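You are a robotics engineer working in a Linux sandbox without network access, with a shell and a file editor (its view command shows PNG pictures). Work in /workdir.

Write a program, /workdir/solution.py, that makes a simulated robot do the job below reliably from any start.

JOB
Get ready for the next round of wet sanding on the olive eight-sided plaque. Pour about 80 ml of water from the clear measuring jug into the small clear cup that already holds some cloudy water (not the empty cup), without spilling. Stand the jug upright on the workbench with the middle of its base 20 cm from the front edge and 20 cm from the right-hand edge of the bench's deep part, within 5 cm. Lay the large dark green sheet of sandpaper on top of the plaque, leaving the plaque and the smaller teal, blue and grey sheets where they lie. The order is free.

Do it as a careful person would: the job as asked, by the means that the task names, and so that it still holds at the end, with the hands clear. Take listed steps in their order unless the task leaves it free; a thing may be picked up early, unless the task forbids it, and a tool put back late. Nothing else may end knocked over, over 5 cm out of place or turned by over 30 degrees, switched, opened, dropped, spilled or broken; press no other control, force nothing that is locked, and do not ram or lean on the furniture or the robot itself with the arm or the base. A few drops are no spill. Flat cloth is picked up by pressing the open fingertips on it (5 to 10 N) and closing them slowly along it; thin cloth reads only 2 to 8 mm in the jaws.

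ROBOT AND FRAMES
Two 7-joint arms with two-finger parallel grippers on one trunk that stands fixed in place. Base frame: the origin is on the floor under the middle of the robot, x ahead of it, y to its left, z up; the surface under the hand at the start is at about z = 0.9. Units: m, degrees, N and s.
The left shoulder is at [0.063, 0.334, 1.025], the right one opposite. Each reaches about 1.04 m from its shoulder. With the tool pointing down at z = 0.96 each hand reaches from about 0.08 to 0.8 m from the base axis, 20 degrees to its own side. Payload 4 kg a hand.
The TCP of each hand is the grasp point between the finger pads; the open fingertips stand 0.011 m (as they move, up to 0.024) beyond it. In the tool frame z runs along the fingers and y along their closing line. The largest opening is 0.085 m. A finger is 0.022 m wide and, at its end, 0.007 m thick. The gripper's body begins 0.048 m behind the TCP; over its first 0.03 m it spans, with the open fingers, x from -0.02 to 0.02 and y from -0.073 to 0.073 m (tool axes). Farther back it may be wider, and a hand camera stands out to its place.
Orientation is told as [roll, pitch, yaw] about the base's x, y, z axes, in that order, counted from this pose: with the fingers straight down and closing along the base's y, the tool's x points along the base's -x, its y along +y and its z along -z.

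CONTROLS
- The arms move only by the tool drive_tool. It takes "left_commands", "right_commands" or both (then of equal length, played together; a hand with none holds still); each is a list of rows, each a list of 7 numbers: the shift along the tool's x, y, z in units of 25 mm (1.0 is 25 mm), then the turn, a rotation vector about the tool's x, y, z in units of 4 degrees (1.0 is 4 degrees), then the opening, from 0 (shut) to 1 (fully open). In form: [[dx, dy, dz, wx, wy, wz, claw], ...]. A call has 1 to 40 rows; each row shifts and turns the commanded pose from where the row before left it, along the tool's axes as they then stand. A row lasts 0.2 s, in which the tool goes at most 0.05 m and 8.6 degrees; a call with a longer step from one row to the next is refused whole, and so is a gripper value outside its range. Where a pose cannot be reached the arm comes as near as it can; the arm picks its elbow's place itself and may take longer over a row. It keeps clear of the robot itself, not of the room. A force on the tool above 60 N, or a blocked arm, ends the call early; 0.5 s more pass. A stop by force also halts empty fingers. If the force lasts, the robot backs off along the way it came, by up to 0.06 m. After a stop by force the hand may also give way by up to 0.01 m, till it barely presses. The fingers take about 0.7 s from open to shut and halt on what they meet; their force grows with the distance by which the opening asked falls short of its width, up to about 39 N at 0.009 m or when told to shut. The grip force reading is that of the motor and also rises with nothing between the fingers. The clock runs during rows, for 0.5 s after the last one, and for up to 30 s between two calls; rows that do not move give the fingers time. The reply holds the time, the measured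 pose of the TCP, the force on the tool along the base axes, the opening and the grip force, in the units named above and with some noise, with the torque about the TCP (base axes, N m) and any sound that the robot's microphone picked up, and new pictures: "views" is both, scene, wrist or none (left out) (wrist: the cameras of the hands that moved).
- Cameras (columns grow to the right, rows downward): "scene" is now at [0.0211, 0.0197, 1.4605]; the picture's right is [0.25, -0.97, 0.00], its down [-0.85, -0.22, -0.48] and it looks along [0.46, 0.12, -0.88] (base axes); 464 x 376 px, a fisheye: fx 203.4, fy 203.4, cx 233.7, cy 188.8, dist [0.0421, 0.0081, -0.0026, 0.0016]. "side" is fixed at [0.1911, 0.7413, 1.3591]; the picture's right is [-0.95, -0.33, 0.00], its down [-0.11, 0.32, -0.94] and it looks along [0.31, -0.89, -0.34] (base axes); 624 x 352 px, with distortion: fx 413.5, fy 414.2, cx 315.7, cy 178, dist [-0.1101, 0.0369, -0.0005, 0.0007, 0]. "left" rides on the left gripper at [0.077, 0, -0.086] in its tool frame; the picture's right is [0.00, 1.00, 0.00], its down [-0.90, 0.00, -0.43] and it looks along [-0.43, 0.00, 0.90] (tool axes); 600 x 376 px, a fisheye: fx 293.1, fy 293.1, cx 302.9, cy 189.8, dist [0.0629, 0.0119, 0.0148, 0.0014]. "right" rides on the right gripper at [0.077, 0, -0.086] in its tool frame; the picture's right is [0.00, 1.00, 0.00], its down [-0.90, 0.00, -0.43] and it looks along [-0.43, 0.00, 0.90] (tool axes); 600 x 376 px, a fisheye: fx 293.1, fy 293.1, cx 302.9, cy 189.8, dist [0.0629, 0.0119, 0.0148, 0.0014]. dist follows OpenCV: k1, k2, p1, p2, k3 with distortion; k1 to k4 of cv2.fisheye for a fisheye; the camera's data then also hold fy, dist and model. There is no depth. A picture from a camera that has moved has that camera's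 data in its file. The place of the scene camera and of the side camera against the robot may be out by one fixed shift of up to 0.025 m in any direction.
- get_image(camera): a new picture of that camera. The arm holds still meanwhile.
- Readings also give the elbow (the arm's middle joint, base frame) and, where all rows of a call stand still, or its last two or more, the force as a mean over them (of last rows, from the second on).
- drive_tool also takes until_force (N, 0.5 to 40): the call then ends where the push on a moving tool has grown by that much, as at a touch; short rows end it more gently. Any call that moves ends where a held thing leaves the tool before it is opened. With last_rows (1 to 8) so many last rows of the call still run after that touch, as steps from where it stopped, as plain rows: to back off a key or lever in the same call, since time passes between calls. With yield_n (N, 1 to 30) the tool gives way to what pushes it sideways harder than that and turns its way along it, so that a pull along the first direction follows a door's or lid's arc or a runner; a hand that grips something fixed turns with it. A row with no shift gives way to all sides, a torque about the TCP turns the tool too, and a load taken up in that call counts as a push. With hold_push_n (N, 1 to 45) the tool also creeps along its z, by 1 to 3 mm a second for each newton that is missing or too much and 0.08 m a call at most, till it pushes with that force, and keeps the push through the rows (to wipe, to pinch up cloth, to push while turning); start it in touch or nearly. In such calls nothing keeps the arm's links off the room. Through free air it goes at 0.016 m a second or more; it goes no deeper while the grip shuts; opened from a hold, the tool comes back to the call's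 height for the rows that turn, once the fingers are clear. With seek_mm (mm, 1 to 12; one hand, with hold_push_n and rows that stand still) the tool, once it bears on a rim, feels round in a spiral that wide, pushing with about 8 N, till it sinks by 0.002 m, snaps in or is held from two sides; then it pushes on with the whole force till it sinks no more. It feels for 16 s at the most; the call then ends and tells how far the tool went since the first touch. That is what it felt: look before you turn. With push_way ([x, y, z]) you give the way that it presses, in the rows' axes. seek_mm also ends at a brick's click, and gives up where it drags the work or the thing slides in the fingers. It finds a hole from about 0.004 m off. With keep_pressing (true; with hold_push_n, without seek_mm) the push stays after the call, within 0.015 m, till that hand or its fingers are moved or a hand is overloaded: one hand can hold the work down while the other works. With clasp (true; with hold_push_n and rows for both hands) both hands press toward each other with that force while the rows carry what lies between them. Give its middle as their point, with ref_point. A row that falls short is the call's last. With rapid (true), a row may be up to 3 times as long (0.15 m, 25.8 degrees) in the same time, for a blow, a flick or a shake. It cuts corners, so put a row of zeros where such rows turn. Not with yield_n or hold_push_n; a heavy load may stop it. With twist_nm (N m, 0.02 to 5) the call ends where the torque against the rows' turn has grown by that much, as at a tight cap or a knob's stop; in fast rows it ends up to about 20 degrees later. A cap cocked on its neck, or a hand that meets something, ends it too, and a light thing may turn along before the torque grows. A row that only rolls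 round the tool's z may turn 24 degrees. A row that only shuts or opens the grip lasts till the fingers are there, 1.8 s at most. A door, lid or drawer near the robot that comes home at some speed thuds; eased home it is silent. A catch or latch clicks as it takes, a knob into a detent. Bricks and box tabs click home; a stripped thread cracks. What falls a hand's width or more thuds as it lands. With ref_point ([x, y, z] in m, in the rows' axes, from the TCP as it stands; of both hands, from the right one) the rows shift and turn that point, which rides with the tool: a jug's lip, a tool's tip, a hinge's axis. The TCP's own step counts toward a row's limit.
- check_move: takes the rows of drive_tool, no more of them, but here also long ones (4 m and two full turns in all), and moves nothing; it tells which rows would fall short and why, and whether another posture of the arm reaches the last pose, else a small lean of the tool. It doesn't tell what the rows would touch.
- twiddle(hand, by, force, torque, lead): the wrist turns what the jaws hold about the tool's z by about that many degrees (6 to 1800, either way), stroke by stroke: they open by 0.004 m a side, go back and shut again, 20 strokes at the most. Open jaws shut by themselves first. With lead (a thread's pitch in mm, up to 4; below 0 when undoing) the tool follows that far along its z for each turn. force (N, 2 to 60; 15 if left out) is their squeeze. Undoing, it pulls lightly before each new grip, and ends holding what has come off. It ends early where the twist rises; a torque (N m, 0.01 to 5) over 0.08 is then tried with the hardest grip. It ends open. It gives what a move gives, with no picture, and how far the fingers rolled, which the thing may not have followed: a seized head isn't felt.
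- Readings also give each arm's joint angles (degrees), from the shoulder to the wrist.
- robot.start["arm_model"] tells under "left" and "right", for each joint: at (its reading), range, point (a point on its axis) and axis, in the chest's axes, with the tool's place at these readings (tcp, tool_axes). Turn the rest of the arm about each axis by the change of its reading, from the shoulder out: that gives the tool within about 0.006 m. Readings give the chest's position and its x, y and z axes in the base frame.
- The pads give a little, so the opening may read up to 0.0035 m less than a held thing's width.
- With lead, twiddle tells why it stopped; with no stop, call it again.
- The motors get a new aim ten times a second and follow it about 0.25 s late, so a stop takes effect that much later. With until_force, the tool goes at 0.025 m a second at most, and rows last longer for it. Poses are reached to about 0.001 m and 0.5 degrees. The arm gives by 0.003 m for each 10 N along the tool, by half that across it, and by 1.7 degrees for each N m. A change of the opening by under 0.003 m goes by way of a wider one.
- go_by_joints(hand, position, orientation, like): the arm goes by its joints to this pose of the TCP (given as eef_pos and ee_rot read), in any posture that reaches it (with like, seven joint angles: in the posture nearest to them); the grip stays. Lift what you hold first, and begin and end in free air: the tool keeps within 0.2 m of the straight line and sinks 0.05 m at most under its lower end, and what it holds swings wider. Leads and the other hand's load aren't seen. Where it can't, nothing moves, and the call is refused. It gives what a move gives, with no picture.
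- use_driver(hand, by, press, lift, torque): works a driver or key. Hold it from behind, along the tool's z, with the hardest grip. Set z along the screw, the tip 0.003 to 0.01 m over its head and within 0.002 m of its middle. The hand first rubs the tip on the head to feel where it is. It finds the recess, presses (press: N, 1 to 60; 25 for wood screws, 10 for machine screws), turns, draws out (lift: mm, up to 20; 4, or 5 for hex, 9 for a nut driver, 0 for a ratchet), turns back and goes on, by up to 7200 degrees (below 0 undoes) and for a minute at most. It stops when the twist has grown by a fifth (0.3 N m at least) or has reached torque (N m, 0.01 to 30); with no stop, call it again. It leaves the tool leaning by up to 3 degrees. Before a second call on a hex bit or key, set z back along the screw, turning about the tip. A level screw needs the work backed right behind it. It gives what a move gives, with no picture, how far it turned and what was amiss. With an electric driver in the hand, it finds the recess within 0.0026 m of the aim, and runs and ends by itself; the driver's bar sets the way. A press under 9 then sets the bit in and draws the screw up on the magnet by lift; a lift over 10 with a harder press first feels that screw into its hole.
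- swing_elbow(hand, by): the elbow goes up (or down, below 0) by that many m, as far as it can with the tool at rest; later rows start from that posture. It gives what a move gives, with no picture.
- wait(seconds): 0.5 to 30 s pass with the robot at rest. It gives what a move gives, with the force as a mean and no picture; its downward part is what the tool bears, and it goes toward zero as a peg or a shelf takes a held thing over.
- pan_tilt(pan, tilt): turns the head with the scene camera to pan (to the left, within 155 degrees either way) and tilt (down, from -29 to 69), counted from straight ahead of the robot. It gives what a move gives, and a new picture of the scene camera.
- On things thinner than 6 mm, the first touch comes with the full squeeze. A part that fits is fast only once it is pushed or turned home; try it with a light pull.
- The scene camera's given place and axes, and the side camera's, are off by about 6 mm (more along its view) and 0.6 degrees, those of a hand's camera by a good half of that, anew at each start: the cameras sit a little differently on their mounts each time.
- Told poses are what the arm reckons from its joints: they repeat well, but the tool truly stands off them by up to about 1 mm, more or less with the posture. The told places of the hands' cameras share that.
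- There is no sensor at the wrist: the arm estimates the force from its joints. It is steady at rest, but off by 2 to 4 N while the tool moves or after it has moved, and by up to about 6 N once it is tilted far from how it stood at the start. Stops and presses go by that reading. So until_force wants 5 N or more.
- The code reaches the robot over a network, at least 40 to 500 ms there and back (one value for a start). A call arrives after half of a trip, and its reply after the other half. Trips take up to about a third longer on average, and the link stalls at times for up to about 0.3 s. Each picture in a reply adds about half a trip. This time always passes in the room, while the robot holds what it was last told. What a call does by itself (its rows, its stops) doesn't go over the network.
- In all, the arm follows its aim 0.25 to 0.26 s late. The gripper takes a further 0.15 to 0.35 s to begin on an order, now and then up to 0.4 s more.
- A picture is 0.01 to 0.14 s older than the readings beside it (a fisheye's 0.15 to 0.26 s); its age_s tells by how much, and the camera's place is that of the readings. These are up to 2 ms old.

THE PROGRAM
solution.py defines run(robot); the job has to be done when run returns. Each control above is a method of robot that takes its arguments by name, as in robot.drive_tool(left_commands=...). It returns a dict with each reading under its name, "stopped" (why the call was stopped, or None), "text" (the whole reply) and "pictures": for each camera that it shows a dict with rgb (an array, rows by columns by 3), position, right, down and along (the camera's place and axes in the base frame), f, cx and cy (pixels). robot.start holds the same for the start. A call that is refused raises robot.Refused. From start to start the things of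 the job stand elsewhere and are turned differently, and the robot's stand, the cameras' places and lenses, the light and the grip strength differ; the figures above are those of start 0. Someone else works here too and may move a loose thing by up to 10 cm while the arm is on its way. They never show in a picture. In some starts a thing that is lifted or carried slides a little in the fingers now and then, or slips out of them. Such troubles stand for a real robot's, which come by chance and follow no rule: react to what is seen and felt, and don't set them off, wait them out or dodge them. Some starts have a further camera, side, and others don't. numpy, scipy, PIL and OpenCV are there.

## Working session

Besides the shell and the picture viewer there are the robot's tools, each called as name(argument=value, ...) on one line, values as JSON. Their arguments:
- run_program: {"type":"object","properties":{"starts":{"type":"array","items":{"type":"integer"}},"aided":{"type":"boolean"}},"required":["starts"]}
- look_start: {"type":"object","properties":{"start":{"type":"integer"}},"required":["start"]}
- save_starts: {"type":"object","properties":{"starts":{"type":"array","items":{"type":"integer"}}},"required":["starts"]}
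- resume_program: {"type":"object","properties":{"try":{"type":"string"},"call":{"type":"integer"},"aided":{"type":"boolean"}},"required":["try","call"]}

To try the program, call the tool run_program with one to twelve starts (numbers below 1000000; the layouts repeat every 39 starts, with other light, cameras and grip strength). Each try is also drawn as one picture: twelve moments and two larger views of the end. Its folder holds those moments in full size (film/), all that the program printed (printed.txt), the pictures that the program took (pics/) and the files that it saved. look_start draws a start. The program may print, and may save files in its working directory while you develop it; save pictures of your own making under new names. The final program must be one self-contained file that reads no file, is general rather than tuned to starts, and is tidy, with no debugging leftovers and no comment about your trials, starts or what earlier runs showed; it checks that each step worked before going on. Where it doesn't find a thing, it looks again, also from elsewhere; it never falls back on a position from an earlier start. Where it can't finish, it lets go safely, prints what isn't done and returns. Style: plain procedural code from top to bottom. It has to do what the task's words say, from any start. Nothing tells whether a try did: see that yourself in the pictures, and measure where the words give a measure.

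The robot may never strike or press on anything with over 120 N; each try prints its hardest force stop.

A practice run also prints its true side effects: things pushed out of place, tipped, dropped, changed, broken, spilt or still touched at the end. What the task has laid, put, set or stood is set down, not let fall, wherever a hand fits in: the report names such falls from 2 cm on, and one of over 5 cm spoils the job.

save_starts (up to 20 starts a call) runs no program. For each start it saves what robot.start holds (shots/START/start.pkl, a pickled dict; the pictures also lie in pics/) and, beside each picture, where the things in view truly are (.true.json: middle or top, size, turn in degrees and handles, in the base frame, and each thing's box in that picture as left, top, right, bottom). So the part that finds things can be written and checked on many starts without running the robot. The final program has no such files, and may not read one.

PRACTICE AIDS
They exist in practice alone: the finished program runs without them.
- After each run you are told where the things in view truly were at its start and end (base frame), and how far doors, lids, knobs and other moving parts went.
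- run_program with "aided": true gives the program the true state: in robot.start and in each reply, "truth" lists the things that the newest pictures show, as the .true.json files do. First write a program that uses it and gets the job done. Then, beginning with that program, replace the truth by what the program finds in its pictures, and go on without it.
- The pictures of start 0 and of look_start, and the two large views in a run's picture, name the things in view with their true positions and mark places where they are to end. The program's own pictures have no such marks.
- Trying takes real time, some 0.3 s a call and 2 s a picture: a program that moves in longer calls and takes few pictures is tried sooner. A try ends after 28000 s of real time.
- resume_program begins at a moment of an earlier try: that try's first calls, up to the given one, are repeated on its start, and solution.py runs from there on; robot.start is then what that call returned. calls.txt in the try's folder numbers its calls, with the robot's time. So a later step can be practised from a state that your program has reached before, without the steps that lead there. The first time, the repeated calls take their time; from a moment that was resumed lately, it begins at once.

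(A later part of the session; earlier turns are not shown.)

```bash
cd /workdir; cat > /tmp/t.py <<'E'
import pickle, json, glob
import numpy as np
d=pickle.load(open('shots/0/start.pkl','rb'))
for k,v in d.items():
    if k=='pictures':
        for c,p in v.items(): print(c,{a:(b if a!='rgb' else b.shape) for a,b in p.items()})
    else: print(k,':',v)
for s in range(39):
    T={}
    for f in glob.glob(f'shots/{s}/pics/*.true.json'):
        for t in json.load(open(f))['things']: T[t['name']]=t
    d=pickle.load(open(f'shots/{s}/start.pkl','rb'))
    print(s, list(d['pictures']), d['left_eef_pos'],d['right_eef_pos'],d.get('head pan, tilt'))
    for n,t in T.items():
        print('    ',n[:12],{k:v for k,v in t.items() if k not in('name','box','own_corners','tilt','lies_open')})
E
python3 /tmp/t.py
```

```text
stopped : None
text : time_s: 0.0
left_eef_pos: [0.3646, 0.0931, 1.1822]
left_ee_rot: [0.0, 0.0, 0.0]
left_force: [0.0, 0.0, 0.0]
left_wrist_torque: [0.0, 0.0, 0.0]
left_width: 0.085
left_grip_force: 0.1
left_joint angles: [34.6, 10.5, -4.1, 69.8, 0.8, 99.7, 141.5]
left_elbow: [0.1261, 0.2912, 1.4388]
right_eef_pos: [0.3408, -0.1599, 1.2114]
right_ee_rot: [-0.1, 0.0, 0.0]
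right_force: [0.0, 0.0, 0.0]
right_wrist_torque: [0.0, 0.0, 0.0]
right_width: 0.085
right_grip_force: 0.1
right_joint angles: [31.4, 3.2, 0.3, 72.9, 0.1, 104.0, 149.0]
right_elbow: [0.0829, -0.323, 1.4449]
chest position: [0.0, 0.0, 1.0249]
chest axes: [[1.0, -0.0002, 0.0], [0.0002, 1.0, 0.0], [0.0, 0.0, 1.0]]
head pan, tilt: [14.3, 61.5]
time_s : 0.0
left_eef_pos : [0.3646, 0.0931, 1.1822]
left_ee_rot : [0.0, 0.0, 0.0]
left_force : [0.0, 0.0, 0.0]
left_wrist_torque : [0.0, 0.0, 0.0]
left_width : 0.085
left_grip_force : 0.1
left_joint angles : [34.6, 10.5, -4.1, 69.8, 0.8, 99.7, 141.5]
left_elbow : [0.1261, 0.2912, 1.4388]
right_eef_pos : [0.3408, -0.1599, 1.2114]
right_ee_rot : [-0.1, 0.0, 0.0]
right_force : [0.0, 0.0, 0.0]
right_wrist_torque : [0.0, 0.0, 0.0]
right_width : 0.085
right_grip_force : 0.1
right_joint angles : [31.4, 3.2, 0.3, 72.9, 0.1, 104.0, 149.0]
right_elbow : [0.0829, -0.323, 1.4449]
chest position : [0.0, 0.0, 1.0249]
chest axes : [[1.0, -0.0002, 0.0], [0.0002, 1.0, 0.0], [0.0, 0.0, 1.0]]
head pan, tilt : [14.3, 61.5]
scene {'position': array([0.0211, 0.0197, 1.4605]), 'right': array([ 0.2475, -0.9689,  0.    ]), 'down': array([-0.8516, -0.2176, -0.4769]), 'along': array([ 0.4621,  0.1181, -0.8789]), 'f': 203.4, 'cx': 233.7, 'cy': 188.8, 'fy': 203.4, 'dist': array([ 0.0421,  0.0081, -0.0026,  0.0016]), 'model': 'fisheye', 'age_s': 0.158, 'rgb': (376, 464, 3)}
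right {'position': array([ 0.2647, -0.1604,  1.2968]), 'right': array([-3.e-04,  1.e+00, -7.e-04]), 'down': array([9.021e-01, 6.000e-04, 4.315e-01]), 'along': array([ 4.315e-01, -5.000e-04, -9.021e-01]), 'f': 293.1, 'cx': 302.9, 'cy': 189.8, 'fy': 293.1, 'dist': array([0.0629, 0.0119, 0.0148, 0.0014]), 'model': 'fisheye', 'age_s': 0.235, 'rgb': (376, 600, 3)}
left {'position': array([0.2882, 0.0935, 1.2686]), 'right': array([-3.e-04,  1.e+00,  4.e-04]), 'down': array([9.024e-01, 1.000e-04, 4.309e-01]), 'along': array([ 4.309e-01,  5.000e-04, -9.024e-01]), 'f': 293.1, 'cx': 302.9, 'cy': 189.8, 'fy': 293.1, 'dist': array([0.0629, 0.0119, 0.0148, 0.0014]), 'model': 'fisheye', 'age_s': 0.215, 'rgb': (376, 600, 3)}
side {'position': array([0.1911, 0.7413, 1.3591]), 'right': array([-0.9457, -0.325 ,  0.    ]), 'down': array([-0.1095,  0.3188, -0.9415]), 'along': array([ 0.306 , -0.8904, -0.3371]), 'f': 413.5, 'cx': 315.7, 'cy': 178.0, 'fy': 414.2, 'dist': array([-0.1101,  0.0369, -0.0005,  0.0007,  0.    ]), 'model': 'radial', 'age_s': 0.026, 'rgb': (352, 624, 3)}
arm_model : {'left': {'at': [34.59, 10.54, -4.07, 69.78, 0.75, 99.71, 141.5], 'range': [[-175.0, 175.0], [-126.0, 126.0], [-175.0, 175.0], [2.0, 145.0], [-175.0, 175.0], [-117.0, 117.0], [-175.0, 175.0]], 'point': [[0.06, 0.33, -0.1284], [0.0631, 0.3344, 0.0], [0.0984, 0.3178, 0.2068], [0.1261, 0.291, 0.4137], [0.283, 0.1582, 0.4489], [0.3646, 0.0931, 0.4668], [0.3645, 0.093, 0.2993]], 'axis': [[0.0, 0.0, -1.0], [0.5676, 0.8233, 0.0], [0.1506, -0.1039, 0.9831], [0.6237, 0.7816, -0.013], [0.7718, -0.6131, 0.1685], [0.622, 0.783, 0.0], [-0.0002, 0.0001, -1.0]], 'slides': [False, False, False, False, False, False, False], 'tcp': [0.3645, 0.093, 0.1573], 'tool_axes': [[-1.0, -0.0007, 0.0002], [-0.0007, 1.0, 0.0001], [-0.0002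, 0.0001, -1.0]]}, 'right': {'at': [31.36, 3.16, 0.35, 72.87, 0.05, 103.96, 149.03], 'range': [[-175.0, 175.0], [-126.0, 126.0], [-175.0, 175.0], [2.0, 145.0], [-175.0, 175.0], [-117.0, 117.0], [-175.0, 175.0]], 'point': [[0.06, -0.33, -0.1284], [0.0628, -0.3346, 0.0], [0.076, -0.334, 0.2101], [0.0826, -0.3225, 0.4201], [0.2527, -0.2128, 0.4704], [0.3407, -0.1597, 0.496], [0.3407, -0.1597, 0.3285]], 'axis': [[0.0, 0.0, 1.0], [-0.5204, 0.8539, 0.0], [-0.0471, -0.0287, -0.9985], [-0.5152, 0.8571, -0.0003], [-0.8317, -0.5, -0.2413], [-0.515, 0.8572, -0.0013], [-0.0007, 0.0011, 1.0]], 'slides': [False, False, False, False, False, False, False], 'tcp': [0.3408, -0.1599, 0.1865], 'tool_axes': [[-1.0, -0.0004, -0.0007], [-0.0004, 1.0, -0.0011], [0.0007, -0.0011, -1.0]]}}
0 ['scene', 'right', 'left', 'side'] [0.3646, 0.0931, 1.1822] [0.3408, -0.1599, 1.2114] [14.3, 61.5]
     measuring ju {'centre': [0.357, -0.041, 0.962], 'size': [0.148, 0.1, 0.125], 'yaw': -82.0, 'foot_top_z': [0.9, 1.025], 'handles': [[0.366, -0.108, 0.969]]}
     clear plasti {'centre': [0.754, -0.068, 0.936], 'size': [0.078, 0.078, 0.071], 'yaw': -131.0, 'foot_top_z': [0.9, 0.971]}
     workbench {'top': [0.59, 0.462, 0.9], 'size': [1.295, 0.72], 'yaw': -90.0}
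     dark green e {'centre': [0.719, -0.347, 0.902], 'corners': [[0.801, -0.313, 0.9], [0.703, -0.264, 0.905], [0.641, -0.375, 0.904], [0.735, -0.424, 0.9]], 'top_z': 0.905}
     green resin  {'centre': [0.665, 0.14, 0.907], 'size': [0.11, 0.197, 0.014], 'yaw': 35.0, 'foot_top_z': [0.9, 0.914]}
1 ['scene', 'right', 'left', 'side'] [0.3163, 0.5677, 1.1821] [0.3548, -0.1258, 1.1821] [2.7, 34.4]
     measuring ju {'centre': [0.613, 0.118, 0.962], 'size': [0.148, 0.1, 0.125], 'yaw': -144.0, 'foot_top_z': [0.9, 1.025], 'handles': [[0.557, 0.078, 0.969]]}
     clear plasti {'centre': [0.665, -0.136, 0.936], 'size': [0.078, 0.078, 0.071], 'yaw': -25.0, 'foot_top_z': [0.9, 0.971]}
     workbench {'top': [0.59, 0.462, 0.9], 'size': [1.295, 0.72], 'yaw': -90.0}
     dark green e {'centre': [0.719, -0.347, 0.902], 'corners': [[0.801, -0.313, 0.9], [0.703, -0.264, 0.905], [0.641, -0.375, 0.904], [0.735, -0.424, 0.9]], 'top_z': 0.905}
     green resin  {'centre': [0.781, 0.329, 0.907], 'size': [0.11, 0.197, 0.014], 'yaw': 48.0, 'foot_top_z': [0.9, 0.914]}
2 ['scene', 'right', 'left', 'side'] [0.3408, 0.1595, 1.1816] [0.3225, -0.1937, 1.2287] [-8.2, 35.0]
     measuring ju {'centre': [0.449, -0.037, 0.962], 'size': [0.148, 0.1, 0.125], 'yaw': 113.0, 'foot_top_z': [0.9, 1.025], 'handles': [[0.422, 0.025, 0.969]]}
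     clear plasti {'centre': [0.71, -0.03, 0.936], 'size': [0.078, 0.078, 0.071], 'yaw': -139.0, 'foot_top_z': [0.9, 0.971]}
     workbench {'top': [0.59, 0.462, 0.9], 'size': [1.295, 0.72], 'yaw': -90.0}
     dark green e {'centre': [0.719, -0.347, 0.902], 'corners': [[0.801, -0.313, 0.9], [0.703, -0.264, 0.905], [0.641, -0.375, 0.904], [0.735, -0.424, 0.9]], 'top_z': 0.905}
     green resin  {'centre': [0.881, 0.263, 0.907], 'size': [0.11, 0.197, 0.014], 'yaw': -11.0, 'foot_top_z': [0.9, 0.914]}
3 ['scene', 'right', 'left', 'side'] [0.3485, 0.1407, 1.1822] [0.3386, -0.1642, 1.1822] [-6.9, 39.3]
     measuring ju {'centre': [0.527, 0.124, 0.962], 'size': [0.148, 0.1, 0.125], 'yaw': -9.0, 'foot_top_z': [0.9, 1.025], 'handles': [[0.594, 0.113, 0.969]]}
     clear plasti {'centre': [0.751, -0.046, 0.936], 'size': [0.078, 0.078, 0.071], 'yaw': -9.0, 'foot_top_z': [0.9, 0.971]}
     workbench {'top': [0.64, 0.462, 0.9], 'size': [1.295, 0.72], 'yaw': -90.0}
     dark green e {'centre': [0.769, -0.347, 0.902], 'corners': [[0.851, -0.313, 0.9], [0.753, -0.264, 0.905], [0.691, -0.375, 0.904], [0.785, -0.424, 0.9]], 'top_z': 0.905}
     green resin  {'centre': [0.803, 0.183, 0.907], 'size': [0.11, 0.197, 0.014], 'yaw': 86.0, 'foot_top_z': [0.9, 0.914]}
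4 ['scene', 'right', 'left', 'side'] [0.3418, 0.1565, 1.1819] [0.3431, -0.1552, 1.1817] [-16.4, 65.9]
     measuring ju {'centre': [0.343, 0.098, 0.962], 'size': [0.148, 0.1, 0.125], 'yaw': 161.0, 'foot_top_z': [0.9, 1.025], 'handles': [[0.278, 0.119, 0.969]]}
     clear plasti {'centre': [0.671, -0.016, 0.936], 'size': [0.078, 0.078, 0.071], 'yaw': -33.0, 'foot_top_z': [0.9, 0.971]}
     workbench {'top': [0.64, 0.513, 0.9], 'size': [1.295, 0.72], 'yaw': -90.0}
     dark green e {'centre': [0.77, -0.296, 0.902], 'corners': [[0.851, -0.263, 0.9], [0.753, -0.214, 0.905], [0.691, -0.324, 0.904], [0.785, -0.374, 0.9]], 'top_z': 0.905}
     green resin  {'centre': [0.895, 0.359, 0.907], 'size': [0.11, 0.197, 0.014], 'yaw': -1.0, 'foot_top_z': [0.9, 0.914]}
5 ['scene', 'right', 'left', 'side'] [0.3591, 0.1128, 1.1819] [0.3497, -0.1365, 1.1816] [-14.0, 41.8]
     measuring ju {'centre': [0.425, 0.233, 0.962], 'size': [0.148, 0.1, 0.125], 'yaw': 72.0, 'foot_top_z': [0.9, 1.025], 'handles': [[0.447, 0.298, 0.969]]}
     clear plasti {'centre': [0.757, -0.155, 0.936], 'size': [0.078, 0.078, 0.071], 'yaw': -180.0, 'foot_top_z': [0.9, 0.971]}
     workbench {'top': [0.59, 0.462, 0.9], 'size': [1.295, 0.72], 'yaw': -90.0}
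     dark green e {'centre': [0.719, -0.347, 0.902], 'corners': [[0.801, -0.313, 0.9], [0.703, -0.264, 0.905], [0.641, -0.375, 0.904], [0.735, -0.424, 0.9]], 'top_z': 0.905}
     green resin  {'centre': [0.684, 0.078, 0.907], 'size': [0.11, 0.197, 0.014], 'yaw': 152.0, 'foot_top_z': [0.9, 0.914]}
6 ['scene', 'right', 'left', 'side'] [0.3618, 0.1038, 1.182] [0.3344, -0.1734, 1.1814] [-4.0, 36.1]
     measuring ju {'centre': [0.554, 0.013, 0.962], 'size': [0.148, 0.1, 0.125], 'yaw': 61.0, 'foot_top_z': [0.9, 1.025], 'handles': [[0.586, 0.073, 0.969]]}
     clear plasti {'centre': [0.711, -0.029, 0.936], 'size': [0.078, 0.078, 0.071], 'yaw': 56.0, 'foot_top_z': [0.9, 0.971]}
     workbench {'top': [0.59, 0.462, 0.9], 'size': [1.295, 0.72], 'yaw': -90.0}
     dark green e {'centre': [0.719, -0.347, 0.902], 'corners': [[0.801, -0.313, 0.9], [0.703, -0.264, 0.905], [0.641, -0.375, 0.904], [0.735, -0.424, 0.9]], 'top_z': 0.905}
     green resin  {'centre': [0.836, 0.275, 0.907], 'size': [0.11, 0.197, 0.014], 'yaw': 113.0, 'foot_top_z': [0.9, 0.914]}
7 ['scene', 'right', 'left', 'side'] [0.3471, 0.1451, 1.2092] [0.3429, -0.1543, 1.1812] [-14.2, 64.5]
     measuring ju {'centre': [0.591, -0.037, 0.962], 'size': [0.148, 0.1, 0.125], 'yaw': 167.0, 'foot_top_z': [0.9, 1.025], 'handles': [[0.525, -0.021, 0.969]]}
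     clear plasti {'centre': [0.809, -0.038, 0.936], 'size': [0.078, 0.078, 0.071], 'yaw': 93.0, 'foot_top_z': [0.9, 0.971]}
     workbench {'top': [0.64, 0.462, 0.9], 'size': [1.295, 0.72], 'yaw': -90.0}
     dark green e {'centre': [0.769, -0.347, 0.902], 'corners': [[0.851, -0.313, 0.9], [0.753, -0.264, 0.905], [0.691, -0.375, 0.904], [0.785, -0.424, 0.9]], 'top_z': 0.905}
     green resin  {'centre': [0.785, 0.136, 0.907], 'size': [0.11, 0.197, 0.014], 'yaw': -3.0, 'foot_top_z': [0.9, 0.914]}
8 ['scene', 'right', 'left', 'side'] [0.3587, 0.1133, 1.1819] [0.3469, -0.1451, 1.1821] [13.0, 41.7]
     measuring ju {'centre': [0.521, -0.094, 0.962], 'size': [0.148, 0.1, 0.125], 'yaw': 170.0, 'foot_top_z': [0.9, 1.025], 'handles': [[0.454, -0.082, 0.969]]}
     clear plasti {'centre': [0.756, -0.008, 0.936], 'size': [0.078, 0.078, 0.071], 'yaw': -36.0, 'foot_top_z': [0.9, 0.971]}
     workbench {'top': [0.64, 0.462, 0.9], 'size': [1.295, 0.72], 'yaw': -90.0}
     dark green e {'centre': [0.769, -0.347, 0.902], 'corners': [[0.851, -0.313, 0.9], [0.753, -0.264, 0.905], [0.691, -0.375, 0.904], [0.785, -0.424, 0.9]], 'top_z': 0.905}
     green resin  {'centre': [0.767, 0.268, 0.907], 'size': [0.11, 0.197, 0.014], 'yaw': 100.0, 'foot_top_z': [0.9, 0.914]}
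9 ['scene', 'right', 'left', 'side'] [0.3513, 0.1332, 1.2143] [0.3605, -0.1075, 1.1818] [-4.2, 68.4]
     measuring ju {'centre': [0.366, 0.199, 0.962], 'size': [0.148, 0.1, 0.125], 'yaw': -51.0, 'foot_top_z': [0.9, 1.025], 'handles': [[0.409, 0.146, 0.969]]}
     clear plasti {'centre': [0.668, -0.115, 0.936], 'size': [0.078, 0.078, 0.071], 'yaw': -51.0, 'foot_top_z': [0.9, 0.971]}
     workbench {'top': [0.59, 0.462, 0.9], 'size': [1.295, 0.72], 'yaw': -90.0}
     dark green e {'centre': [0.719, -0.347, 0.902], 'corners': [[0.801, -0.313, 0.9], [0.703, -0.264, 0.905], [0.641, -0.375, 0.904], [0.735, -0.424, 0.9]], 'top_z': 0.905}
     green resin  {'centre': [0.693, 0.325, 0.907], 'size': [0.11, 0.197, 0.014], 'yaw': 37.0, 'foot_top_z': [0.9, 0.914]}
10 ['scene', 'right', 'left', 'side'] [0.3396, 0.1613, 1.1819] [0.3573, -0.1172, 1.182] [2.6, 65.4]
     measuring ju {'centre': [0.512, -0.068, 0.962], 'size': [0.148, 0.1, 0.125], 'yaw': -134.0, 'foot_top_z': [0.9, 1.025], 'handles': [[0.465, -0.117, 0.969]]}
     clear plasti {'centre': [0.812, -0.054, 0.936], 'size': [0.078, 0.078, 0.071], 'yaw': -12.0, 'foot_top_z': [0.9, 0.971]}
     workbench {'top': [0.64, 0.512, 0.9], 'size': [1.295, 0.72], 'yaw': -90.0}
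     dark green e {'centre': [0.769, -0.297, 0.902], 'corners': [[0.851, -0.263, 0.9], [0.753, -0.214, 0.905], [0.691, -0.325, 0.904], [0.785, -0.374, 0.9]], 'top_z': 0.905}
     green resin  {'centre': [0.839, 0.314, 0.907], 'size': [0.11, 0.197, 0.014], 'yaw': 138.0, 'foot_top_z': [0.9, 0.914]}
11 ['scene', 'right', 'left', 'side'] [0.3523, 0.1312, 1.1811] [0.3291, -0.1813, 1.2246] [4.2, 58.0]
     measuring ju {'centre': [0.515, 0.086, 0.962], 'size': [0.148, 0.1, 0.125], 'yaw': 111.0, 'foot_top_z': [0.9, 1.025], 'handles': [[0.491, 0.15, 0.969]]}
     clear plasti {'centre': [0.699, -0.121, 0.936], 'size': [0.078, 0.078, 0.071], 'yaw': 32.0, 'foot_top_z': [0.9, 0.971]}
     workbench {'top': [0.59, 0.413, 0.9], 'size': [1.295, 0.72], 'yaw': -90.0}
     dark green e {'centre': [0.72, -0.396, 0.902], 'corners': [[0.801, -0.363, 0.9], [0.703, -0.314, 0.905], [0.641, -0.424, 0.904], [0.735, -0.474, 0.9]], 'top_z': 0.905}
     green resin  {'centre': [0.73, 0.218, 0.907], 'size': [0.11, 0.197, 0.014], 'yaw': 24.0, 'foot_top_z': [0.9, 0.914]}
12 ['scene', 'right', 'left', 'side'] [0.3267, 0.186, 1.2163] [0.3492, -0.1395, 1.2057] [-13.2, 60.5]
     measuring ju {'centre': [0.513, 0.298, 0.962], 'size': [0.148, 0.1, 0.125], 'yaw': -6.0, 'foot_top_z': [0.9, 1.025], 'handles': [[0.581, 0.291, 0.969]]}
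     clear plasti {'centre': [0.804, 0.039, 0.936], 'size': [0.078, 0.078, 0.071], 'yaw': -138.0, 'foot_top_z': [0.9, 0.971]}
     workbench {'top': [0.64, 0.512, 0.9], 'size': [1.295, 0.72], 'yaw': -90.0}
     dark green e {'centre': [0.769, -0.297, 0.902], 'corners': [[0.851, -0.263, 0.9], [0.753, -0.214, 0.905], [0.691, -0.325, 0.904], [0.785, -0.374, 0.9]], 'top_z': 0.905}
     green resin  {'centre': [0.658, 0.037, 0.907], 'size': [0.11, 0.197, 0.014], 'yaw': -178.0, 'foot_top_z': [0.9, 0.914]}
13 ['scene', 'right', 'left', 'side'] [0.3516, 0.1341, 1.2251] [0.3307, -0.1795, 1.182] [-15.8, 55.6]
     measuring ju {'centre': [0.589, -0.009, 0.962], 'size': [0.148, 0.1, 0.125], 'yaw': -11.0, 'foot_top_z': [0.9, 1.025], 'handles': [[0.656, -0.021, 0.969]]}
     clear plasti {'centre': [0.686, -0.17, 0.936], 'size': [0.078, 0.078, 0.071], 'yaw': -56.0, 'foot_top_z': [0.9, 0.971]}
     workbench {'top': [0.59, 0.412, 0.9], 'size': [1.295, 0.72], 'yaw': -90.0}
     dark green e {'centre': [0.719, -0.397, 0.902], 'corners': [[0.801, -0.363, 0.9], [0.703, -0.314, 0.905], [0.641, -0.425, 0.904], [0.735, -0.474, 0.9]], 'top_z': 0.905}
     green resin  {'centre': [0.851, 0.237, 0.907], 'size': [0.11, 0.197, 0.014], 'yaw': -37.0, 'foot_top_z': [0.9, 0.914]}
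< truncated lines 132-166 >
...], 'corners': [[0.801, -0.313, 0.9], [0.703, -0.264, 0.905], [0.641, -0.374, 0.904], [0.735, -0.424, 0.9]], 'top_z': 0.905}
     green resin  {'centre': [0.724, 0.259, 0.907], 'size': [0.11, 0.197, 0.014], 'yaw': -145.0, 'foot_top_z': [0.9, 0.914]}
20 ['scene', 'right', 'left', 'side'] [0.368, 0.0789, 1.1822] [0.3365, -0.1677, 1.182] [4.5, 64.7]
     measuring ju {'centre': [0.388, -0.08, 0.962], 'size': [0.148, 0.1, 0.125], 'yaw': -178.0, 'foot_top_z': [0.9, 1.025], 'handles': [[0.32, -0.082, 0.969]]}
     clear plasti {'centre': [0.815, -0.132, 0.936], 'size': [0.078, 0.078, 0.071], 'yaw': -179.0, 'foot_top_z': [0.9, 0.971]}
     workbench {'top': [0.59, 0.462, 0.9], 'size': [1.295, 0.72], 'yaw': -90.0}
     dark green e {'centre': [0.719, -0.347, 0.902], 'corners': [[0.801, -0.313, 0.9], [0.703, -0.264, 0.905], [0.641, -0.375, 0.904], [0.735, -0.424, 0.9]], 'top_z': 0.905}
     green resin  {'centre': [0.722, 0.227, 0.907], 'size': [0.11, 0.197, 0.014], 'yaw': 3.0, 'foot_top_z': [0.9, 0.914]}
21 ['scene', 'right', 'left', 'side'] [0.3482, 0.1422, 1.182] [0.3503, -0.1355, 1.1822] [11.5, 62.0]
     measuring ju {'centre': [0.46, 0.171, 0.962], 'size': [0.148, 0.1, 0.125], 'yaw': -42.0, 'foot_top_z': [0.9, 1.025], 'handles': [[0.511, 0.126, 0.969]]}
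     clear plasti {'centre': [0.777, -0.146, 0.936], 'size': [0.078, 0.078, 0.071], 'yaw': 160.0, 'foot_top_z': [0.9, 0.971]}
     workbench {'top': [0.59, 0.462, 0.9], 'size': [1.295, 0.72], 'yaw': -90.0}
     dark green e {'centre': [0.719, -0.347, 0.902], 'corners': [[0.801, -0.313, 0.9], [0.703, -0.264, 0.905], [0.641, -0.375, 0.904], [0.735, -0.424, 0.9]], 'top_z': 0.905}
     green resin  {'centre': [0.823, 0.37, 0.907], 'size': [0.11, 0.197, 0.014], 'yaw': -108.0, 'foot_top_z': [0.9, 0.914]}
22 ['scene', 'right', 'left', 'side'] [0.3702, 0.0664, 1.182] [0.32, -0.1985, 1.2258] [14.0, 46.1]
     measuring ju {'centre': [0.384, -0.075, 0.962], 'size': [0.148, 0.1, 0.125], 'yaw': -38.0, 'foot_top_z': [0.9, 1.025], 'handles': [[0.438, -0.117, 0.969]]}
     clear plasti {'centre': [0.65, -0.105, 0.936], 'size': [0.078, 0.078, 0.071], 'yaw': -162.0, 'foot_top_z': [0.9, 0.971]}
     workbench {'top': [0.59, 0.463, 0.9], 'size': [1.295, 0.72], 'yaw': -90.0}
     dark green e {'centre': [0.72, -0.346, 0.902], 'corners': [[0.801, -0.313, 0.9], [0.703, -0.264, 0.905], [0.641, -0.374, 0.904], [0.735, -0.424, 0.9]], 'top_z': 0.905}
     green resin  {'centre': [0.734, 0.118, 0.907], 'size': [0.11, 0.197, 0.014], 'yaw': 9.0, 'foot_top_z': [0.9, 0.914]}
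23 ['scene', 'right', 'left', 'side'] [0.3557, 0.123, 1.2057] [0.3442, -0.1526, 1.1821] [15.6, 59.8]
     measuring ju {'centre': [0.502, 0.008, 0.962], 'size': [0.148, 0.1, 0.125], 'yaw': -170.0, 'foot_top_z': [0.9, 1.025], 'handles': [[0.435, -0.004, 0.969]]}
     clear plasti {'centre': [0.8, -0.137, 0.936], 'size': [0.078, 0.078, 0.071], 'yaw': -106.0, 'foot_top_z': [0.9, 0.971]}
     workbench {'top': [0.59, 0.463, 0.9], 'size': [1.295, 0.72], 'yaw': -90.0}
     dark green e {'centre': [0.72, -0.346, 0.902], 'corners': [[0.801, -0.313, 0.9], [0.703, -0.264, 0.905], [0.641, -0.374, 0.904], [0.735, -0.424, 0.9]], 'top_z': 0.905}
     green resin  {'centre': [0.64, 0.277, 0.907], 'size': [0.11, 0.197, 0.014], 'yaw': 33.0, 'foot_top_z': [0.9, 0.914]}
24 ['scene', 'right', 'left', 'side'] [0.3568, 0.1192, 1.182] [0.3218, -0.1945, 1.2308] [-15.6, 57.9]
     measuring ju {'centre': [0.323, 0.009, 0.962], 'size': [0.148, 0.1, 0.125], 'yaw': 179.0, 'foot_top_z': [0.9, 1.025], 'handles': [[0.255, 0.011, 0.969]]}
     clear plasti {'centre': [0.649, -0.052, 0.936], 'size': [0.078, 0.078, 0.071], 'yaw': -32.0, 'foot_top_z': [0.9, 0.971]}
     workbench {'top': [0.59, 0.412, 0.9], 'size': [1.295, 0.72], 'yaw': -90.0}
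     dark green e {'centre': [0.719, -0.397, 0.902], 'corners': [[0.801, -0.363, 0.9], [0.703, -0.314, 0.905], [0.641, -0.425, 0.904], [0.735, -0.474, 0.9]], 'top_z': 0.905}
     green resin  {'centre': [0.778, 0.27, 0.907], 'size': [0.11, 0.197, 0.014], 'yaw': 58.0, 'foot_top_z': [0.9, 0.914]}
25 ['scene', 'right', 'left', 'side'] [0.3386, 0.1639, 1.1821] [0.3619, -0.1023, 1.1819] [18.2, 64.3]
     measuring ju {'centre': [0.609, 0.109, 0.962], 'size': [0.148, 0.1, 0.125], 'yaw': 122.0, 'foot_top_z': [0.9, 1.025], 'handles': [[0.573, 0.167, 0.969]]}
     clear plasti {'centre': [0.775, -0.074, 0.936], 'size': [0.078, 0.078, 0.071], 'yaw': -75.0, 'foot_top_z': [0.9, 0.971]}
     workbench {'top': [0.64, 0.513, 0.9], 'size': [1.295, 0.72], 'yaw': -90.0}
     dark green e {'centre': [0.77, -0.296, 0.902], 'corners': [[0.851, -0.263, 0.9], [0.753, -0.214, 0.905], [0.691, -0.324, 0.904], [0.785, -0.374, 0.9]], 'top_z': 0.905}
     green resin  {'centre': [0.898, 0.325, 0.907], 'size': [0.11, 0.197, 0.014], 'yaw': -140.0, 'foot_top_z': [0.9, 0.914]}
26 ['scene', 'right', 'left', 'side'] [0.3499, 0.1381, 1.2156] [0.3589, -0.1116, 1.1815] [3.8, 68.8]
     measuring ju {'centre': [0.363, 0.115, 0.962], 'size': [0.148, 0.1, 0.125], 'yaw': 175.0, 'foot_top_z': [0.9, 1.025], 'handles': [[0.295, 0.121, 0.969]]}
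     clear plasti {'centre': [0.647, -0.006, 0.936], 'size': [0.078, 0.078, 0.071], 'yaw': 26.0, 'foot_top_z': [0.9, 0.971]}
     workbench {'top': [0.59, 0.462, 0.9], 'size': [1.295, 0.72], 'yaw': -90.0}
     dark green e {'centre': [0.719, -0.347, 0.902], 'corners': [[0.801, -0.313, 0.9], [0.703, -0.264, 0.905], [0.641, -0.375, 0.904], [0.735, -0.424, 0.9]], 'top_z': 0.905}
     green resin  {'centre': [0.814, 0.238, 0.907], 'size': [0.11, 0.197, 0.014], 'yaw': 9.0, 'foot_top_z': [0.9, 0.914]}
27 ['scene', 'right', 'left', 'side'] [0.3604, 0.1075, 1.1817] [0.3476, -0.1441, 1.182] [3.5, 49.2]
     measuring ju {'centre': [0.422, -0.097, 0.962], 'size': [0.148, 0.1, 0.125], 'yaw': 93.0, 'foot_top_z': [0.9, 1.025], 'handles': [[0.418, -0.029, 0.969]]}
     clear plasti {'centre': [0.652, -0.042, 0.936], 'size': [0.078, 0.078, 0.071], 'yaw': 149.0, 'foot_top_z': [0.9, 0.971]}
     workbench {'top': [0.59, 0.462, 0.9], 'size': [1.295, 0.72], 'yaw': -90.0}
     dark green e {'centre': [0.719, -0.347, 0.902], 'corners': [[0.801, -0.313, 0.9], [0.703, -0.264, 0.905], [0.641, -0.375, 0.904], [0.735, -0.424, 0.9]], 'top_z': 0.905}
     green resin  {'centre': [0.847, 0.272, 0.907], 'size': [0.11, 0.197, 0.014], 'yaw': 82.0, 'foot_top_z': [0.9, 0.914]}
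28 ['scene', 'right', 'left', 'side'] [0.3647, 0.0927, 1.182] [0.3339, -0.1738, 1.1824] [-13.6, 37.5]
     measuring ju {'centre': [0.439, -0.126, 0.962], 'size': [0.148, 0.1, 0.125], 'yaw': 36.0, 'foot_top_z': [0.9, 1.025], 'handles': [[0.494, -0.086, 0.969]]}
     clear plasti {'centre': [0.754, 0.001, 0.936], 'size': [0.078, 0.078, 0.071], 'yaw': -145.0, 'foot_top_z': [0.9, 0.971]}
     workbench {'top': [0.64, 0.462, 0.9], 'size': [1.295, 0.72], 'yaw': -90.0}
     dark green e {'centre': [0.769, -0.347, 0.902], 'corners': [[0.851, -0.313, 0.9], [0.753, -0.264, 0.905], [0.691, -0.375, 0.904], [0.785, -0.424, 0.9]], 'top_z': 0.905}
     green resin  {'centre': [0.732, 0.276, 0.907], 'size': [0.11, 0.197, 0.014], 'yaw': -15.0, 'foot_top_z': [0.9, 0.914]}
29 ['scene', 'right', 'left', 'side'] [0.3566, 0.1205, 1.182] [0.3928, -0.2375, 1.1823] [0.5, 48.0]
     measuring ju {'centre': [0.748, -0.026, 0.962], 'size': [0.148, 0.1, 0.125], 'yaw': -80.0, 'foot_top_z': [0.9, 1.025], 'handles': [[0.76, -0.093, 0.969]]}
     clear plasti {'centre': [0.855, -0.19, 0.936], 'size': [0.078, 0.078, 0.071], 'yaw': -8.0, 'foot_top_z': [0.9, 0.971]}
     workbench {'top': [0.64, 0.462, 0.9], 'size': [1.295, 0.72], 'yaw': -90.0}
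     dark green e {'centre': [0.769, -0.347, 0.902], 'corners': [[0.851, -0.313, 0.9], [0.753, -0.264, 0.905], [0.691, -0.375, 0.904], [0.785, -0.424, 0.9]], 'top_z': 0.905}
     green resin  {'centre': [0.863, 0.319, 0.907], 'size': [0.11, 0.197, 0.014], 'yaw': -80.0, 'foot_top_z': [0.9, 0.914]}
     dark slate t {'centre': [0.734, -0.251, 0.901], 'corners': [[0.781, -0.28, 0.901], [0.758, -0.203, 0.902], [0.688, -0.217, 0.902], [0.709, -0.303, 0.9]], 'top_z': 0.902}
30 ['scene', 'right', 'left', 'side'] [0.3725, 0.0522, 1.182] [0.3215, -0.1957, 1.2328] [-4.9, 57.3]
     measuring ju {'centre': [0.35, -0.097, 0.962], 'size': [0.148, 0.1, 0.125], 'yaw': -80.0, 'foot_top_z': [0.9, 1.025], 'handles': [[0.362, -0.164, 0.969]]}
     clear plasti {'centre': [0.602, -0.14, 0.936], 'size': [0.078, 0.078, 0.071], 'yaw': -122.0, 'foot_top_z': [0.9, 0.971]}
     workbench {'top': [0.59, 0.462, 0.9], 'size': [1.295, 0.72], 'yaw': -90.0}
     dark green e {'centre': [0.719, -0.347, 0.902], 'corners': [[0.801, -0.313, 0.9], [0.703, -0.264, 0.905], [0.641, -0.375, 0.904], [0.735, -0.424, 0.9]], 'top_z': 0.905}
     green resin  {'centre': [0.677, 0.062, 0.907], 'size': [0.11, 0.197, 0.014], 'yaw': -160.0, 'foot_top_z': [0.9, 0.914]}
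31 ['scene', 'right', 'left', 'side'] [0.3671, 0.083, 1.1816] [0.314, -0.2064, 1.2205] [-15.1, 45.7]
     measuring ju {'centre': [0.498, 0.121, 0.962], 'size': [0.148, 0.1, 0.125], 'yaw': -154.0, 'foot_top_z': [0.9, 1.025], 'handles': [[0.437, 0.091, 0.969]]}
     clear plasti {'centre': [0.764, -0.18, 0.936], 'size': [0.078, 0.078, 0.071], 'yaw': 91.0, 'foot_top_z': [0.9, 0.971]}
     workbench {'top': [0.64, 0.413, 0.9], 'size': [1.295, 0.72], 'yaw': -90.0}
     dark green e {'centre': [0.77, -0.396, 0.902], 'corners': [[0.851, -0.363, 0.9], [0.753, -0.314, 0.905], [0.691, -0.424, 0.904], [0.785, -0.474, 0.9]], 'top_z': 0.905}
     green resin  {'centre': [0.712, -0.016, 0.907], 'size': [0.11, 0.197, 0.014], 'yaw': -102.0, 'foot_top_z': [0.9, 0.914]}
32 ['scene', 'right', 'left', 'side'] [0.3606, 0.1066, 1.2056] [0.3381, -0.1644, 1.1819] [0.4, 37.3]
     measuring ju {'centre': [0.63, -0.125, 0.962], 'size': [0.148, 0.1, 0.125], 'yaw': -34.0, 'foot_top_z': [0.9, 1.025], 'handles': [[0.686, -0.163, 0.969]]}
     clear plasti {'centre': [0.906, -0.183, 0.936], 'size': [0.078, 0.078, 0.071], 'yaw': 179.0, 'foot_top_z': [0.9, 0.971]}
     workbench {'top': [0.64, 0.413, 0.9], 'size': [1.295, 0.72], 'yaw': -90.0}
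     dark green e {'centre': [0.77, -0.396, 0.902], 'corners': [[0.851, -0.363, 0.9], [0.753, -0.314, 0.905], [0.691, -0.424, 0.904], [0.785, -0.474, 0.9]], 'top_z': 0.905}
     green resin  {'centre': [0.927, 0.228, 0.907], 'size': [0.11, 0.197, 0.014], 'yaw': 14.0, 'foot_top_z': [0.9, 0.914]}
33 ['scene', 'right', 'left', 'side'] [0.3682, 0.078, 1.182] [0.3309, -0.1794, 1.1819] [-31.9, 47.0]
     measuring ju {'centre': [0.637, -0.031, 0.962], 'size': [0.148, 0.1, 0.125], 'yaw': -93.0, 'foot_top_z': [0.9, 1.025], 'handles': [[0.634, -0.099, 0.969]]}
     clear plasti {'centre': [0.675, -0.167, 0.936], 'size': [0.078, 0.078, 0.071], 'yaw': -8.0, 'foot_top_z': [0.9, 0.971]}
     workbench {'top': [0.64, 0.412, 0.9], 'size': [1.295, 0.72], 'yaw': -90.0}
     dark green e {'centre': [0.769, -0.397, 0.902], 'corners': [[0.851, -0.363, 0.9], [0.753, -0.314, 0.905], [0.691, -0.425, 0.904], [0.785, -0.474, 0.9]], 'top_z': 0.905}
     green resin  {'centre': [0.809, 0.126, 0.907], 'size': [0.11, 0.197, 0.014], 'yaw': -96.0, 'foot_top_z': [0.9, 0.914]}
34 ['scene', 'right', 'left', 'side'] [0.3398, 0.16, 1.1814] [0.3559, -0.1232, 1.1821] [-17.3, 35.5]
     measuring ju {'centre': [0.548, 0.105, 0.962], 'size': [0.148, 0.1, 0.125], 'yaw': -112.0, 'foot_top_z': [0.9, 1.025], 'handles': [[0.523, 0.042, 0.969]]}
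     clear plasti {'centre': [0.803, -0.004, 0.936], 'size': [0.078, 0.078, 0.071], 'yaw': -71.0, 'foot_top_z': [0.9, 0.971]}
     workbench {'top': [0.64, 0.512, 0.9], 'size': [1.295, 0.72], 'yaw': -90.0}
     dark green e {'centre': [0.769, -0.297, 0.902], 'corners': [[0.851, -0.263, 0.9], [0.753, -0.214, 0.905], [0.691, -0.325, 0.904], [0.785, -0.374, 0.9]], 'top_z': 0.905}
     green resin  {'centre': [0.798, 0.245, 0.907], 'size': [0.11, 0.197, 0.014], 'yaw': 40.0, 'foot_top_z': [0.9, 0.914]}
35 ['scene', 'right', 'left', 'side'] [0.2946, 0.5895, 1.1822] [0.3595, -0.1112, 1.1823] [-4.2, 35.0]
     measuring ju {'centre': [0.681, 0.247, 0.962], 'size': [0.148, 0.1, 0.125], 'yaw': 58.0, 'foot_top_z': [0.9, 1.025], 'handles': [[0.717, 0.304, 0.969]]}
     clear plasti {'centre': [0.663, 0.0, 0.936], 'size': [0.078, 0.078, 0.071], 'yaw': -63.0, 'foot_top_z': [0.9, 0.971]}
     workbench {'top': [0.64, 0.512, 0.9], 'size': [1.295, 0.72], 'yaw': -90.0}
     dark green e {'centre': [0.769, -0.297, 0.902], 'corners': [[0.851, -0.263, 0.9], [0.753, -0.214, 0.905], [0.691, -0.325, 0.904], [0.785, -0.374, 0.9]], 'top_z': 0.905}
     green resin  {'centre': [0.908, 0.282, 0.907], 'size': [0.11, 0.197, 0.014], 'yaw': 13.0, 'foot_top_z': [0.9, 0.914]}
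36 ['scene', 'right', 'left', 'side'] [0.346, 0.1478, 1.1818] [0.3537, -0.128, 1.182] [-3.4, 52.9]
     measuring ju {'centre': [0.523, 0.173, 0.962], 'size': [0.148, 0.1, 0.125], 'yaw': -33.0, 'foot_top_z': [0.9, 1.025], 'handles': [[0.58, 0.137, 0.969]]}
     clear plasti {'centre': [0.725, -0.123, 0.936], 'size': [0.078, 0.078, 0.071], 'yaw': 175.0, 'foot_top_z': [0.9, 0.971]}
     workbench {'top': [0.59, 0.462, 0.9], 'size': [1.295, 0.72], 'yaw': -90.0}
     dark green e {'centre': [0.719, -0.347, 0.902], 'corners': [[0.801, -0.313, 0.9], [0.703, -0.264, 0.905], [0.641, -0.375, 0.904], [0.735, -0.424, 0.9]], 'top_z': 0.905}
     green resin  {'centre': [0.746, 0.257, 0.907], 'size': [0.11, 0.197, 0.014], 'yaw': 13.0, 'foot_top_z': [0.9, 0.914]}
37 ['scene', 'right', 'left', 'side'] [0.3545, 0.1275, 1.1822] [0.3373, -0.1651, 1.182] [21.2, 38.0]
     measuring ju {'centre': [0.744, 0.059, 0.962], 'size': [0.148, 0.1, 0.125], 'yaw': -116.0, 'foot_top_z': [0.9, 1.025], 'handles': [[0.714, -0.002, 0.969]]}
     clear plasti {'centre': [0.902, -0.081, 0.936], 'size': [0.078, 0.078, 0.071], 'yaw': -49.0, 'foot_top_z': [0.9, 0.971]}
     workbench {'top': [0.64, 0.513, 0.9], 'size': [1.295, 0.72], 'yaw': -90.0}
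     dark green e {'centre': [0.77, -0.296, 0.902], 'corners': [[0.851, -0.263, 0.9], [0.753, -0.214, 0.905], [0.691, -0.324, 0.904], [0.785, -0.374, 0.9]], 'top_z': 0.905}
     green resin  {'centre': [0.801, 0.363, 0.907], 'size': [0.11, 0.197, 0.014], 'yaw': -64.0, 'foot_top_z': [0.9, 0.914]}
38 ['scene', 'right', 'left', 'side'] [0.3673, 0.0799, 1.1826] [0.3154, -0.2048, 1.2338] [-17.9, 42.4]
     measuring ju {'centre': [0.336, 0.192, 0.962], 'size': [0.148, 0.1, 0.125], 'yaw': 87.0, 'foot_top_z': [0.9, 1.025], 'handles': [[0.34, 0.26, 0.969]]}
     clear plasti {'centre': [0.842, -0.133, 0.936], 'size': [0.078, 0.078, 0.071], 'yaw': -56.0, 'foot_top_z': [0.9, 0.971]}
     workbench {'top': [0.59, 0.463, 0.9], 'size': [1.295, 0.72], 'yaw': -90.0}
     dark green e {'centre': [0.72, -0.346, 0.902], 'corners': [[0.801, -0.313, 0.9], [0.703, -0.264, 0.905], [0.641, -0.374, 0.904], [0.735, -0.424, 0.9]], 'top_z': 0.905}
     green resin  {'centre': [0.657, -0.014, 0.907], 'size': [0.11, 0.197, 0.014], 'yaw': -4.0, 'foot_top_z': [0.9, 0.914]}
```

```bash
mkdir -p /workdir/dev; cd /workdir; cat > dev/common.py <<'E'
import pickle, json, glob
import numpy as np
def truth(s):
    T={}
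    for f in glob.glob(f'/workdir/shots/{s}/pics/*.true.json'):
        for t in json.load(open(f))['things']:
            n=t['name']
            k='jug' if 'jug' in n else 'cup' if 'water cup' in n else 'bench' if 'workbench'==n else 'sheet' if 'dark green' in n else 'plaque' if 'plaque' in n else n
            T[k]=t
    return T
def start(s): return pickle.load(open(f'/workdir/shots/{s}/start.pkl','rb'))
E
cat > /tmp/t.py <<'E'
import sys; sys.path.insert(0,'/workdir/dev')
from common import *
import cv2
for s in range(39):
    T=truth(s); d=start(s)
    b=np.array(T['bench']['top'][:2]); 
    f=lambda k: (T[k]['centre'][:2], T[k].get('yaw')) if k in T else None
    print(s,len(d['pictures']),b,T['bench']['yaw'],'J',f('jug'),'C',f('cup')[0],'P',f('plaque'),'S',f('sheet'),[k for k in T if k not in('jug','cup','bench','sheet','plaque')])
d=start(0)
for c in d['pictures']:
    cv2.imwrite(f'/tmp/s0_{c}.png',cv2.resize(d['pictures'][c]['rgb'][:,:,::-1],None,fx=2.5,fy=2.5,interpolation=cv2.INTER_CUBIC))
E
python3 /tmp/t.py
```

```text
0 4 [0.59  0.462] -90.0 J ([0.357, -0.041], -82.0) C [0.754, -0.068] P ([0.665, 0.14], 35.0) S ([0.719, -0.347], None) []
1 4 [0.59  0.462] -90.0 J ([0.613, 0.118], -144.0) C [0.665, -0.136] P ([0.781, 0.329], 48.0) S ([0.719, -0.347], None) []
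2 4 [0.59  0.462] -90.0 J ([0.449, -0.037], 113.0) C [0.71, -0.03] P ([0.881, 0.263], -11.0) S ([0.719, -0.347], None) []
3 4 [0.64  0.462] -90.0 J ([0.527, 0.124], -9.0) C [0.751, -0.046] P ([0.803, 0.183], 86.0) S ([0.769, -0.347], None) []
4 4 [0.64  0.513] -90.0 J ([0.343, 0.098], 161.0) C [0.671, -0.016] P ([0.895, 0.359], -1.0) S ([0.77, -0.296], None) []
5 4 [0.59  0.462] -90.0 J ([0.425, 0.233], 72.0) C [0.757, -0.155] P ([0.684, 0.078], 152.0) S ([0.719, -0.347], None) []
6 4 [0.59  0.462] -90.0 J ([0.554, 0.013], 61.0) C [0.711, -0.029] P ([0.836, 0.275], 113.0) S ([0.719, -0.347], None) []
7 4 [0.64  0.462] -90.0 J ([0.591, -0.037], 167.0) C [0.809, -0.038] P ([0.785, 0.136], -3.0) S ([0.769, -0.347], None) []
8 4 [0.64  0.462] -90.0 J ([0.521, -0.094], 170.0) C [0.756, -0.008] P ([0.767, 0.268], 100.0) S ([0.769, -0.347], None) []
9 4 [0.59  0.462] -90.0 J ([0.366, 0.199], -51.0) C [0.668, -0.115] P ([0.693, 0.325], 37.0) S ([0.719, -0.347], None) []
10 4 [0.64  0.512] -90.0 J ([0.512, -0.068], -134.0) C [0.812, -0.054] P ([0.839, 0.314], 138.0) S ([0.769, -0.297], None) []
11 4 [0.59  0.413] -90.0 J ([0.515, 0.086], 111.0) C [0.699, -0.121] P ([0.73, 0.218], 24.0) S ([0.72, -0.396], None) []
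12 4 [0.64  0.512] -90.0 J ([0.513, 0.298], -6.0) C [0.804, 0.039] P ([0.658, 0.037], -178.0) S ([0.769, -0.297], None) []
13 4 [0.59  0.412] -90.0 J ([0.589, -0.009], -11.0) C [0.686, -0.17] P ([0.851, 0.237], -37.0) S ([0.719, -0.397], None) []
14 4 [0.59  0.462] -90.0 J ([0.485, -0.062], -134.0) C [0.688, -0.02] P ([0.688, 0.305], -123.0) S ([0.719, -0.347], None) []
15 4 [0.64  0.462] -90.0 J ([0.571, -0.065], -59.0) C [0.739, -0.07] P ([0.769, 0.263], 113.0) S ([0.769, -0.347], None) []
16 4 [0.59  0.462] -90.0 J ([0.414, 0.239], -72.0) C [0.859, -0.111] P ([0.678, 0.312], -178.0) S ([0.719, -0.347], None) []
17 4 [0.64  0.462] -90.0 J ([0.557, 0.135], 76.0) C [0.784, -0.022] P ([0.852, 0.214], -82.0) S ([0.769, -0.347], None) []
18 4 [0.59  0.462] -90.0 J ([0.479, 0.137], -64.0) C [0.779, -0.111] P ([0.711, 0.08], -21.0) S ([0.719, -0.347], None) []
19 4 [0.59  0.463] -90.0 J ([0.369, 0.24], 28.0) C [0.616, -0.082] P ([0.724, 0.259], -145.0) S ([0.72, -0.346], None) []
20 4 [0.59  0.462] -90.0 J ([0.388, -0.08], -178.0) C [0.815, -0.132] P ([0.722, 0.227], 3.0) S ([0.719, -0.347], None) []
21 4 [0.59  0.462] -90.0 J ([0.46, 0.171], -42.0) C [0.777, -0.146] P ([0.823, 0.37], -108.0) S ([0.719, -0.347], None) []
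22 4 [0.59  0.463] -90.0 J ([0.384, -0.075], -38.0) C [0.65, -0.105] P ([0.734, 0.118], 9.0) S ([0.72, -0.346], None) []
23 4 [0.59  0.463] -90.0 J ([0.502, 0.008], -170.0) C [0.8, -0.137] P ([0.64, 0.277], 33.0) S ([0.72, -0.346], None) []
24 4 [0.59  0.412] -90.0 J ([0.323, 0.009], 179.0) C [0.649, -0.052] P ([0.778, 0.27], 58.0) S ([0.719, -0.397], None) []
25 4 [0.64  0.513] -90.0 J ([0.609, 0.109], 122.0) C [0.775, -0.074] P ([0.898, 0.325], -140.0) S ([0.77, -0.296], None) []
26 4 [0.59  0.462] -90.0 J ([0.363, 0.115], 175.0) C [0.647, -0.006] P ([0.814, 0.238], 9.0) S ([0.719, -0.347], None) []
27 4 [0.59  0.462] -90.0 J ([0.422, -0.097], 93.0) C [0.652, -0.042] P ([0.847, 0.272], 82.0) S ([0.719, -0.347], None) []
28 4 [0.64  0.462] -90.0 J ([0.439, -0.126], 36.0) C [0.754, 0.001] P ([0.732, 0.276], -15.0) S ([0.769, -0.347], None) []
29 4 [0.64  0.462] -90.0 J ([0.748, -0.026], -80.0) C [0.855, -0.19] P ([0.863, 0.319], -80.0) S ([0.769, -0.347], None) ['dark slate three-twenty-grit sandpaper']
30 4 [0.59  0.462] -90.0 J ([0.35, -0.097], -80.0) C [0.602, -0.14] P ([0.677, 0.062], -160.0) S ([0.719, -0.347], None) []
31 4 [0.64  0.413] -90.0 J ([0.498, 0.121], -154.0) C [0.764, -0.18] P ([0.712, -0.016], -102.0) S ([0.77, -0.396], None) []
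32 4 [0.64  0.413] -90.0 J ([0.63, -0.125], -34.0) C [0.906, -0.183] P ([0.927, 0.228], 14.0) S ([0.77, -0.396], None) []
33 4 [0.64  0.412] -90.0 J ([0.637, -0.031], -93.0) C [0.675, -0.167] P ([0.809, 0.126], -96.0) S ([0.769, -0.397], None) []
34 4 [0.64  0.512] -90.0 J ([0.548, 0.105], -112.0) C [0.803, -0.004] P ([0.798, 0.245], 40.0) S ([0.769, -0.297], None) []
35 4 [0.64  0.512] -90.0 J ([0.681, 0.247], 58.0) C [0.663, 0.0] P ([0.908, 0.282], 13.0) S ([0.769, -0.297], None) []
36 4 [0.59  0.462] -90.0 J ([0.523, 0.173], -33.0) C [0.725, -0.123] P ([0.746, 0.257], 13.0) S ([0.719, -0.347], None) []
37 4 [0.64  0.513] -90.0 J ([0.744, 0.059], -116.0) C [0.902, -0.081] P ([0.801, 0.363], -64.0) S ([0.77, -0.296], None) []
38 4 [0.59  0.463] -90.0 J ([0.336, 0.192], 87.0) C [0.842, -0.133] P ([0.657, -0.014], -4.0) S ([0.72, -0.346], None) []
```

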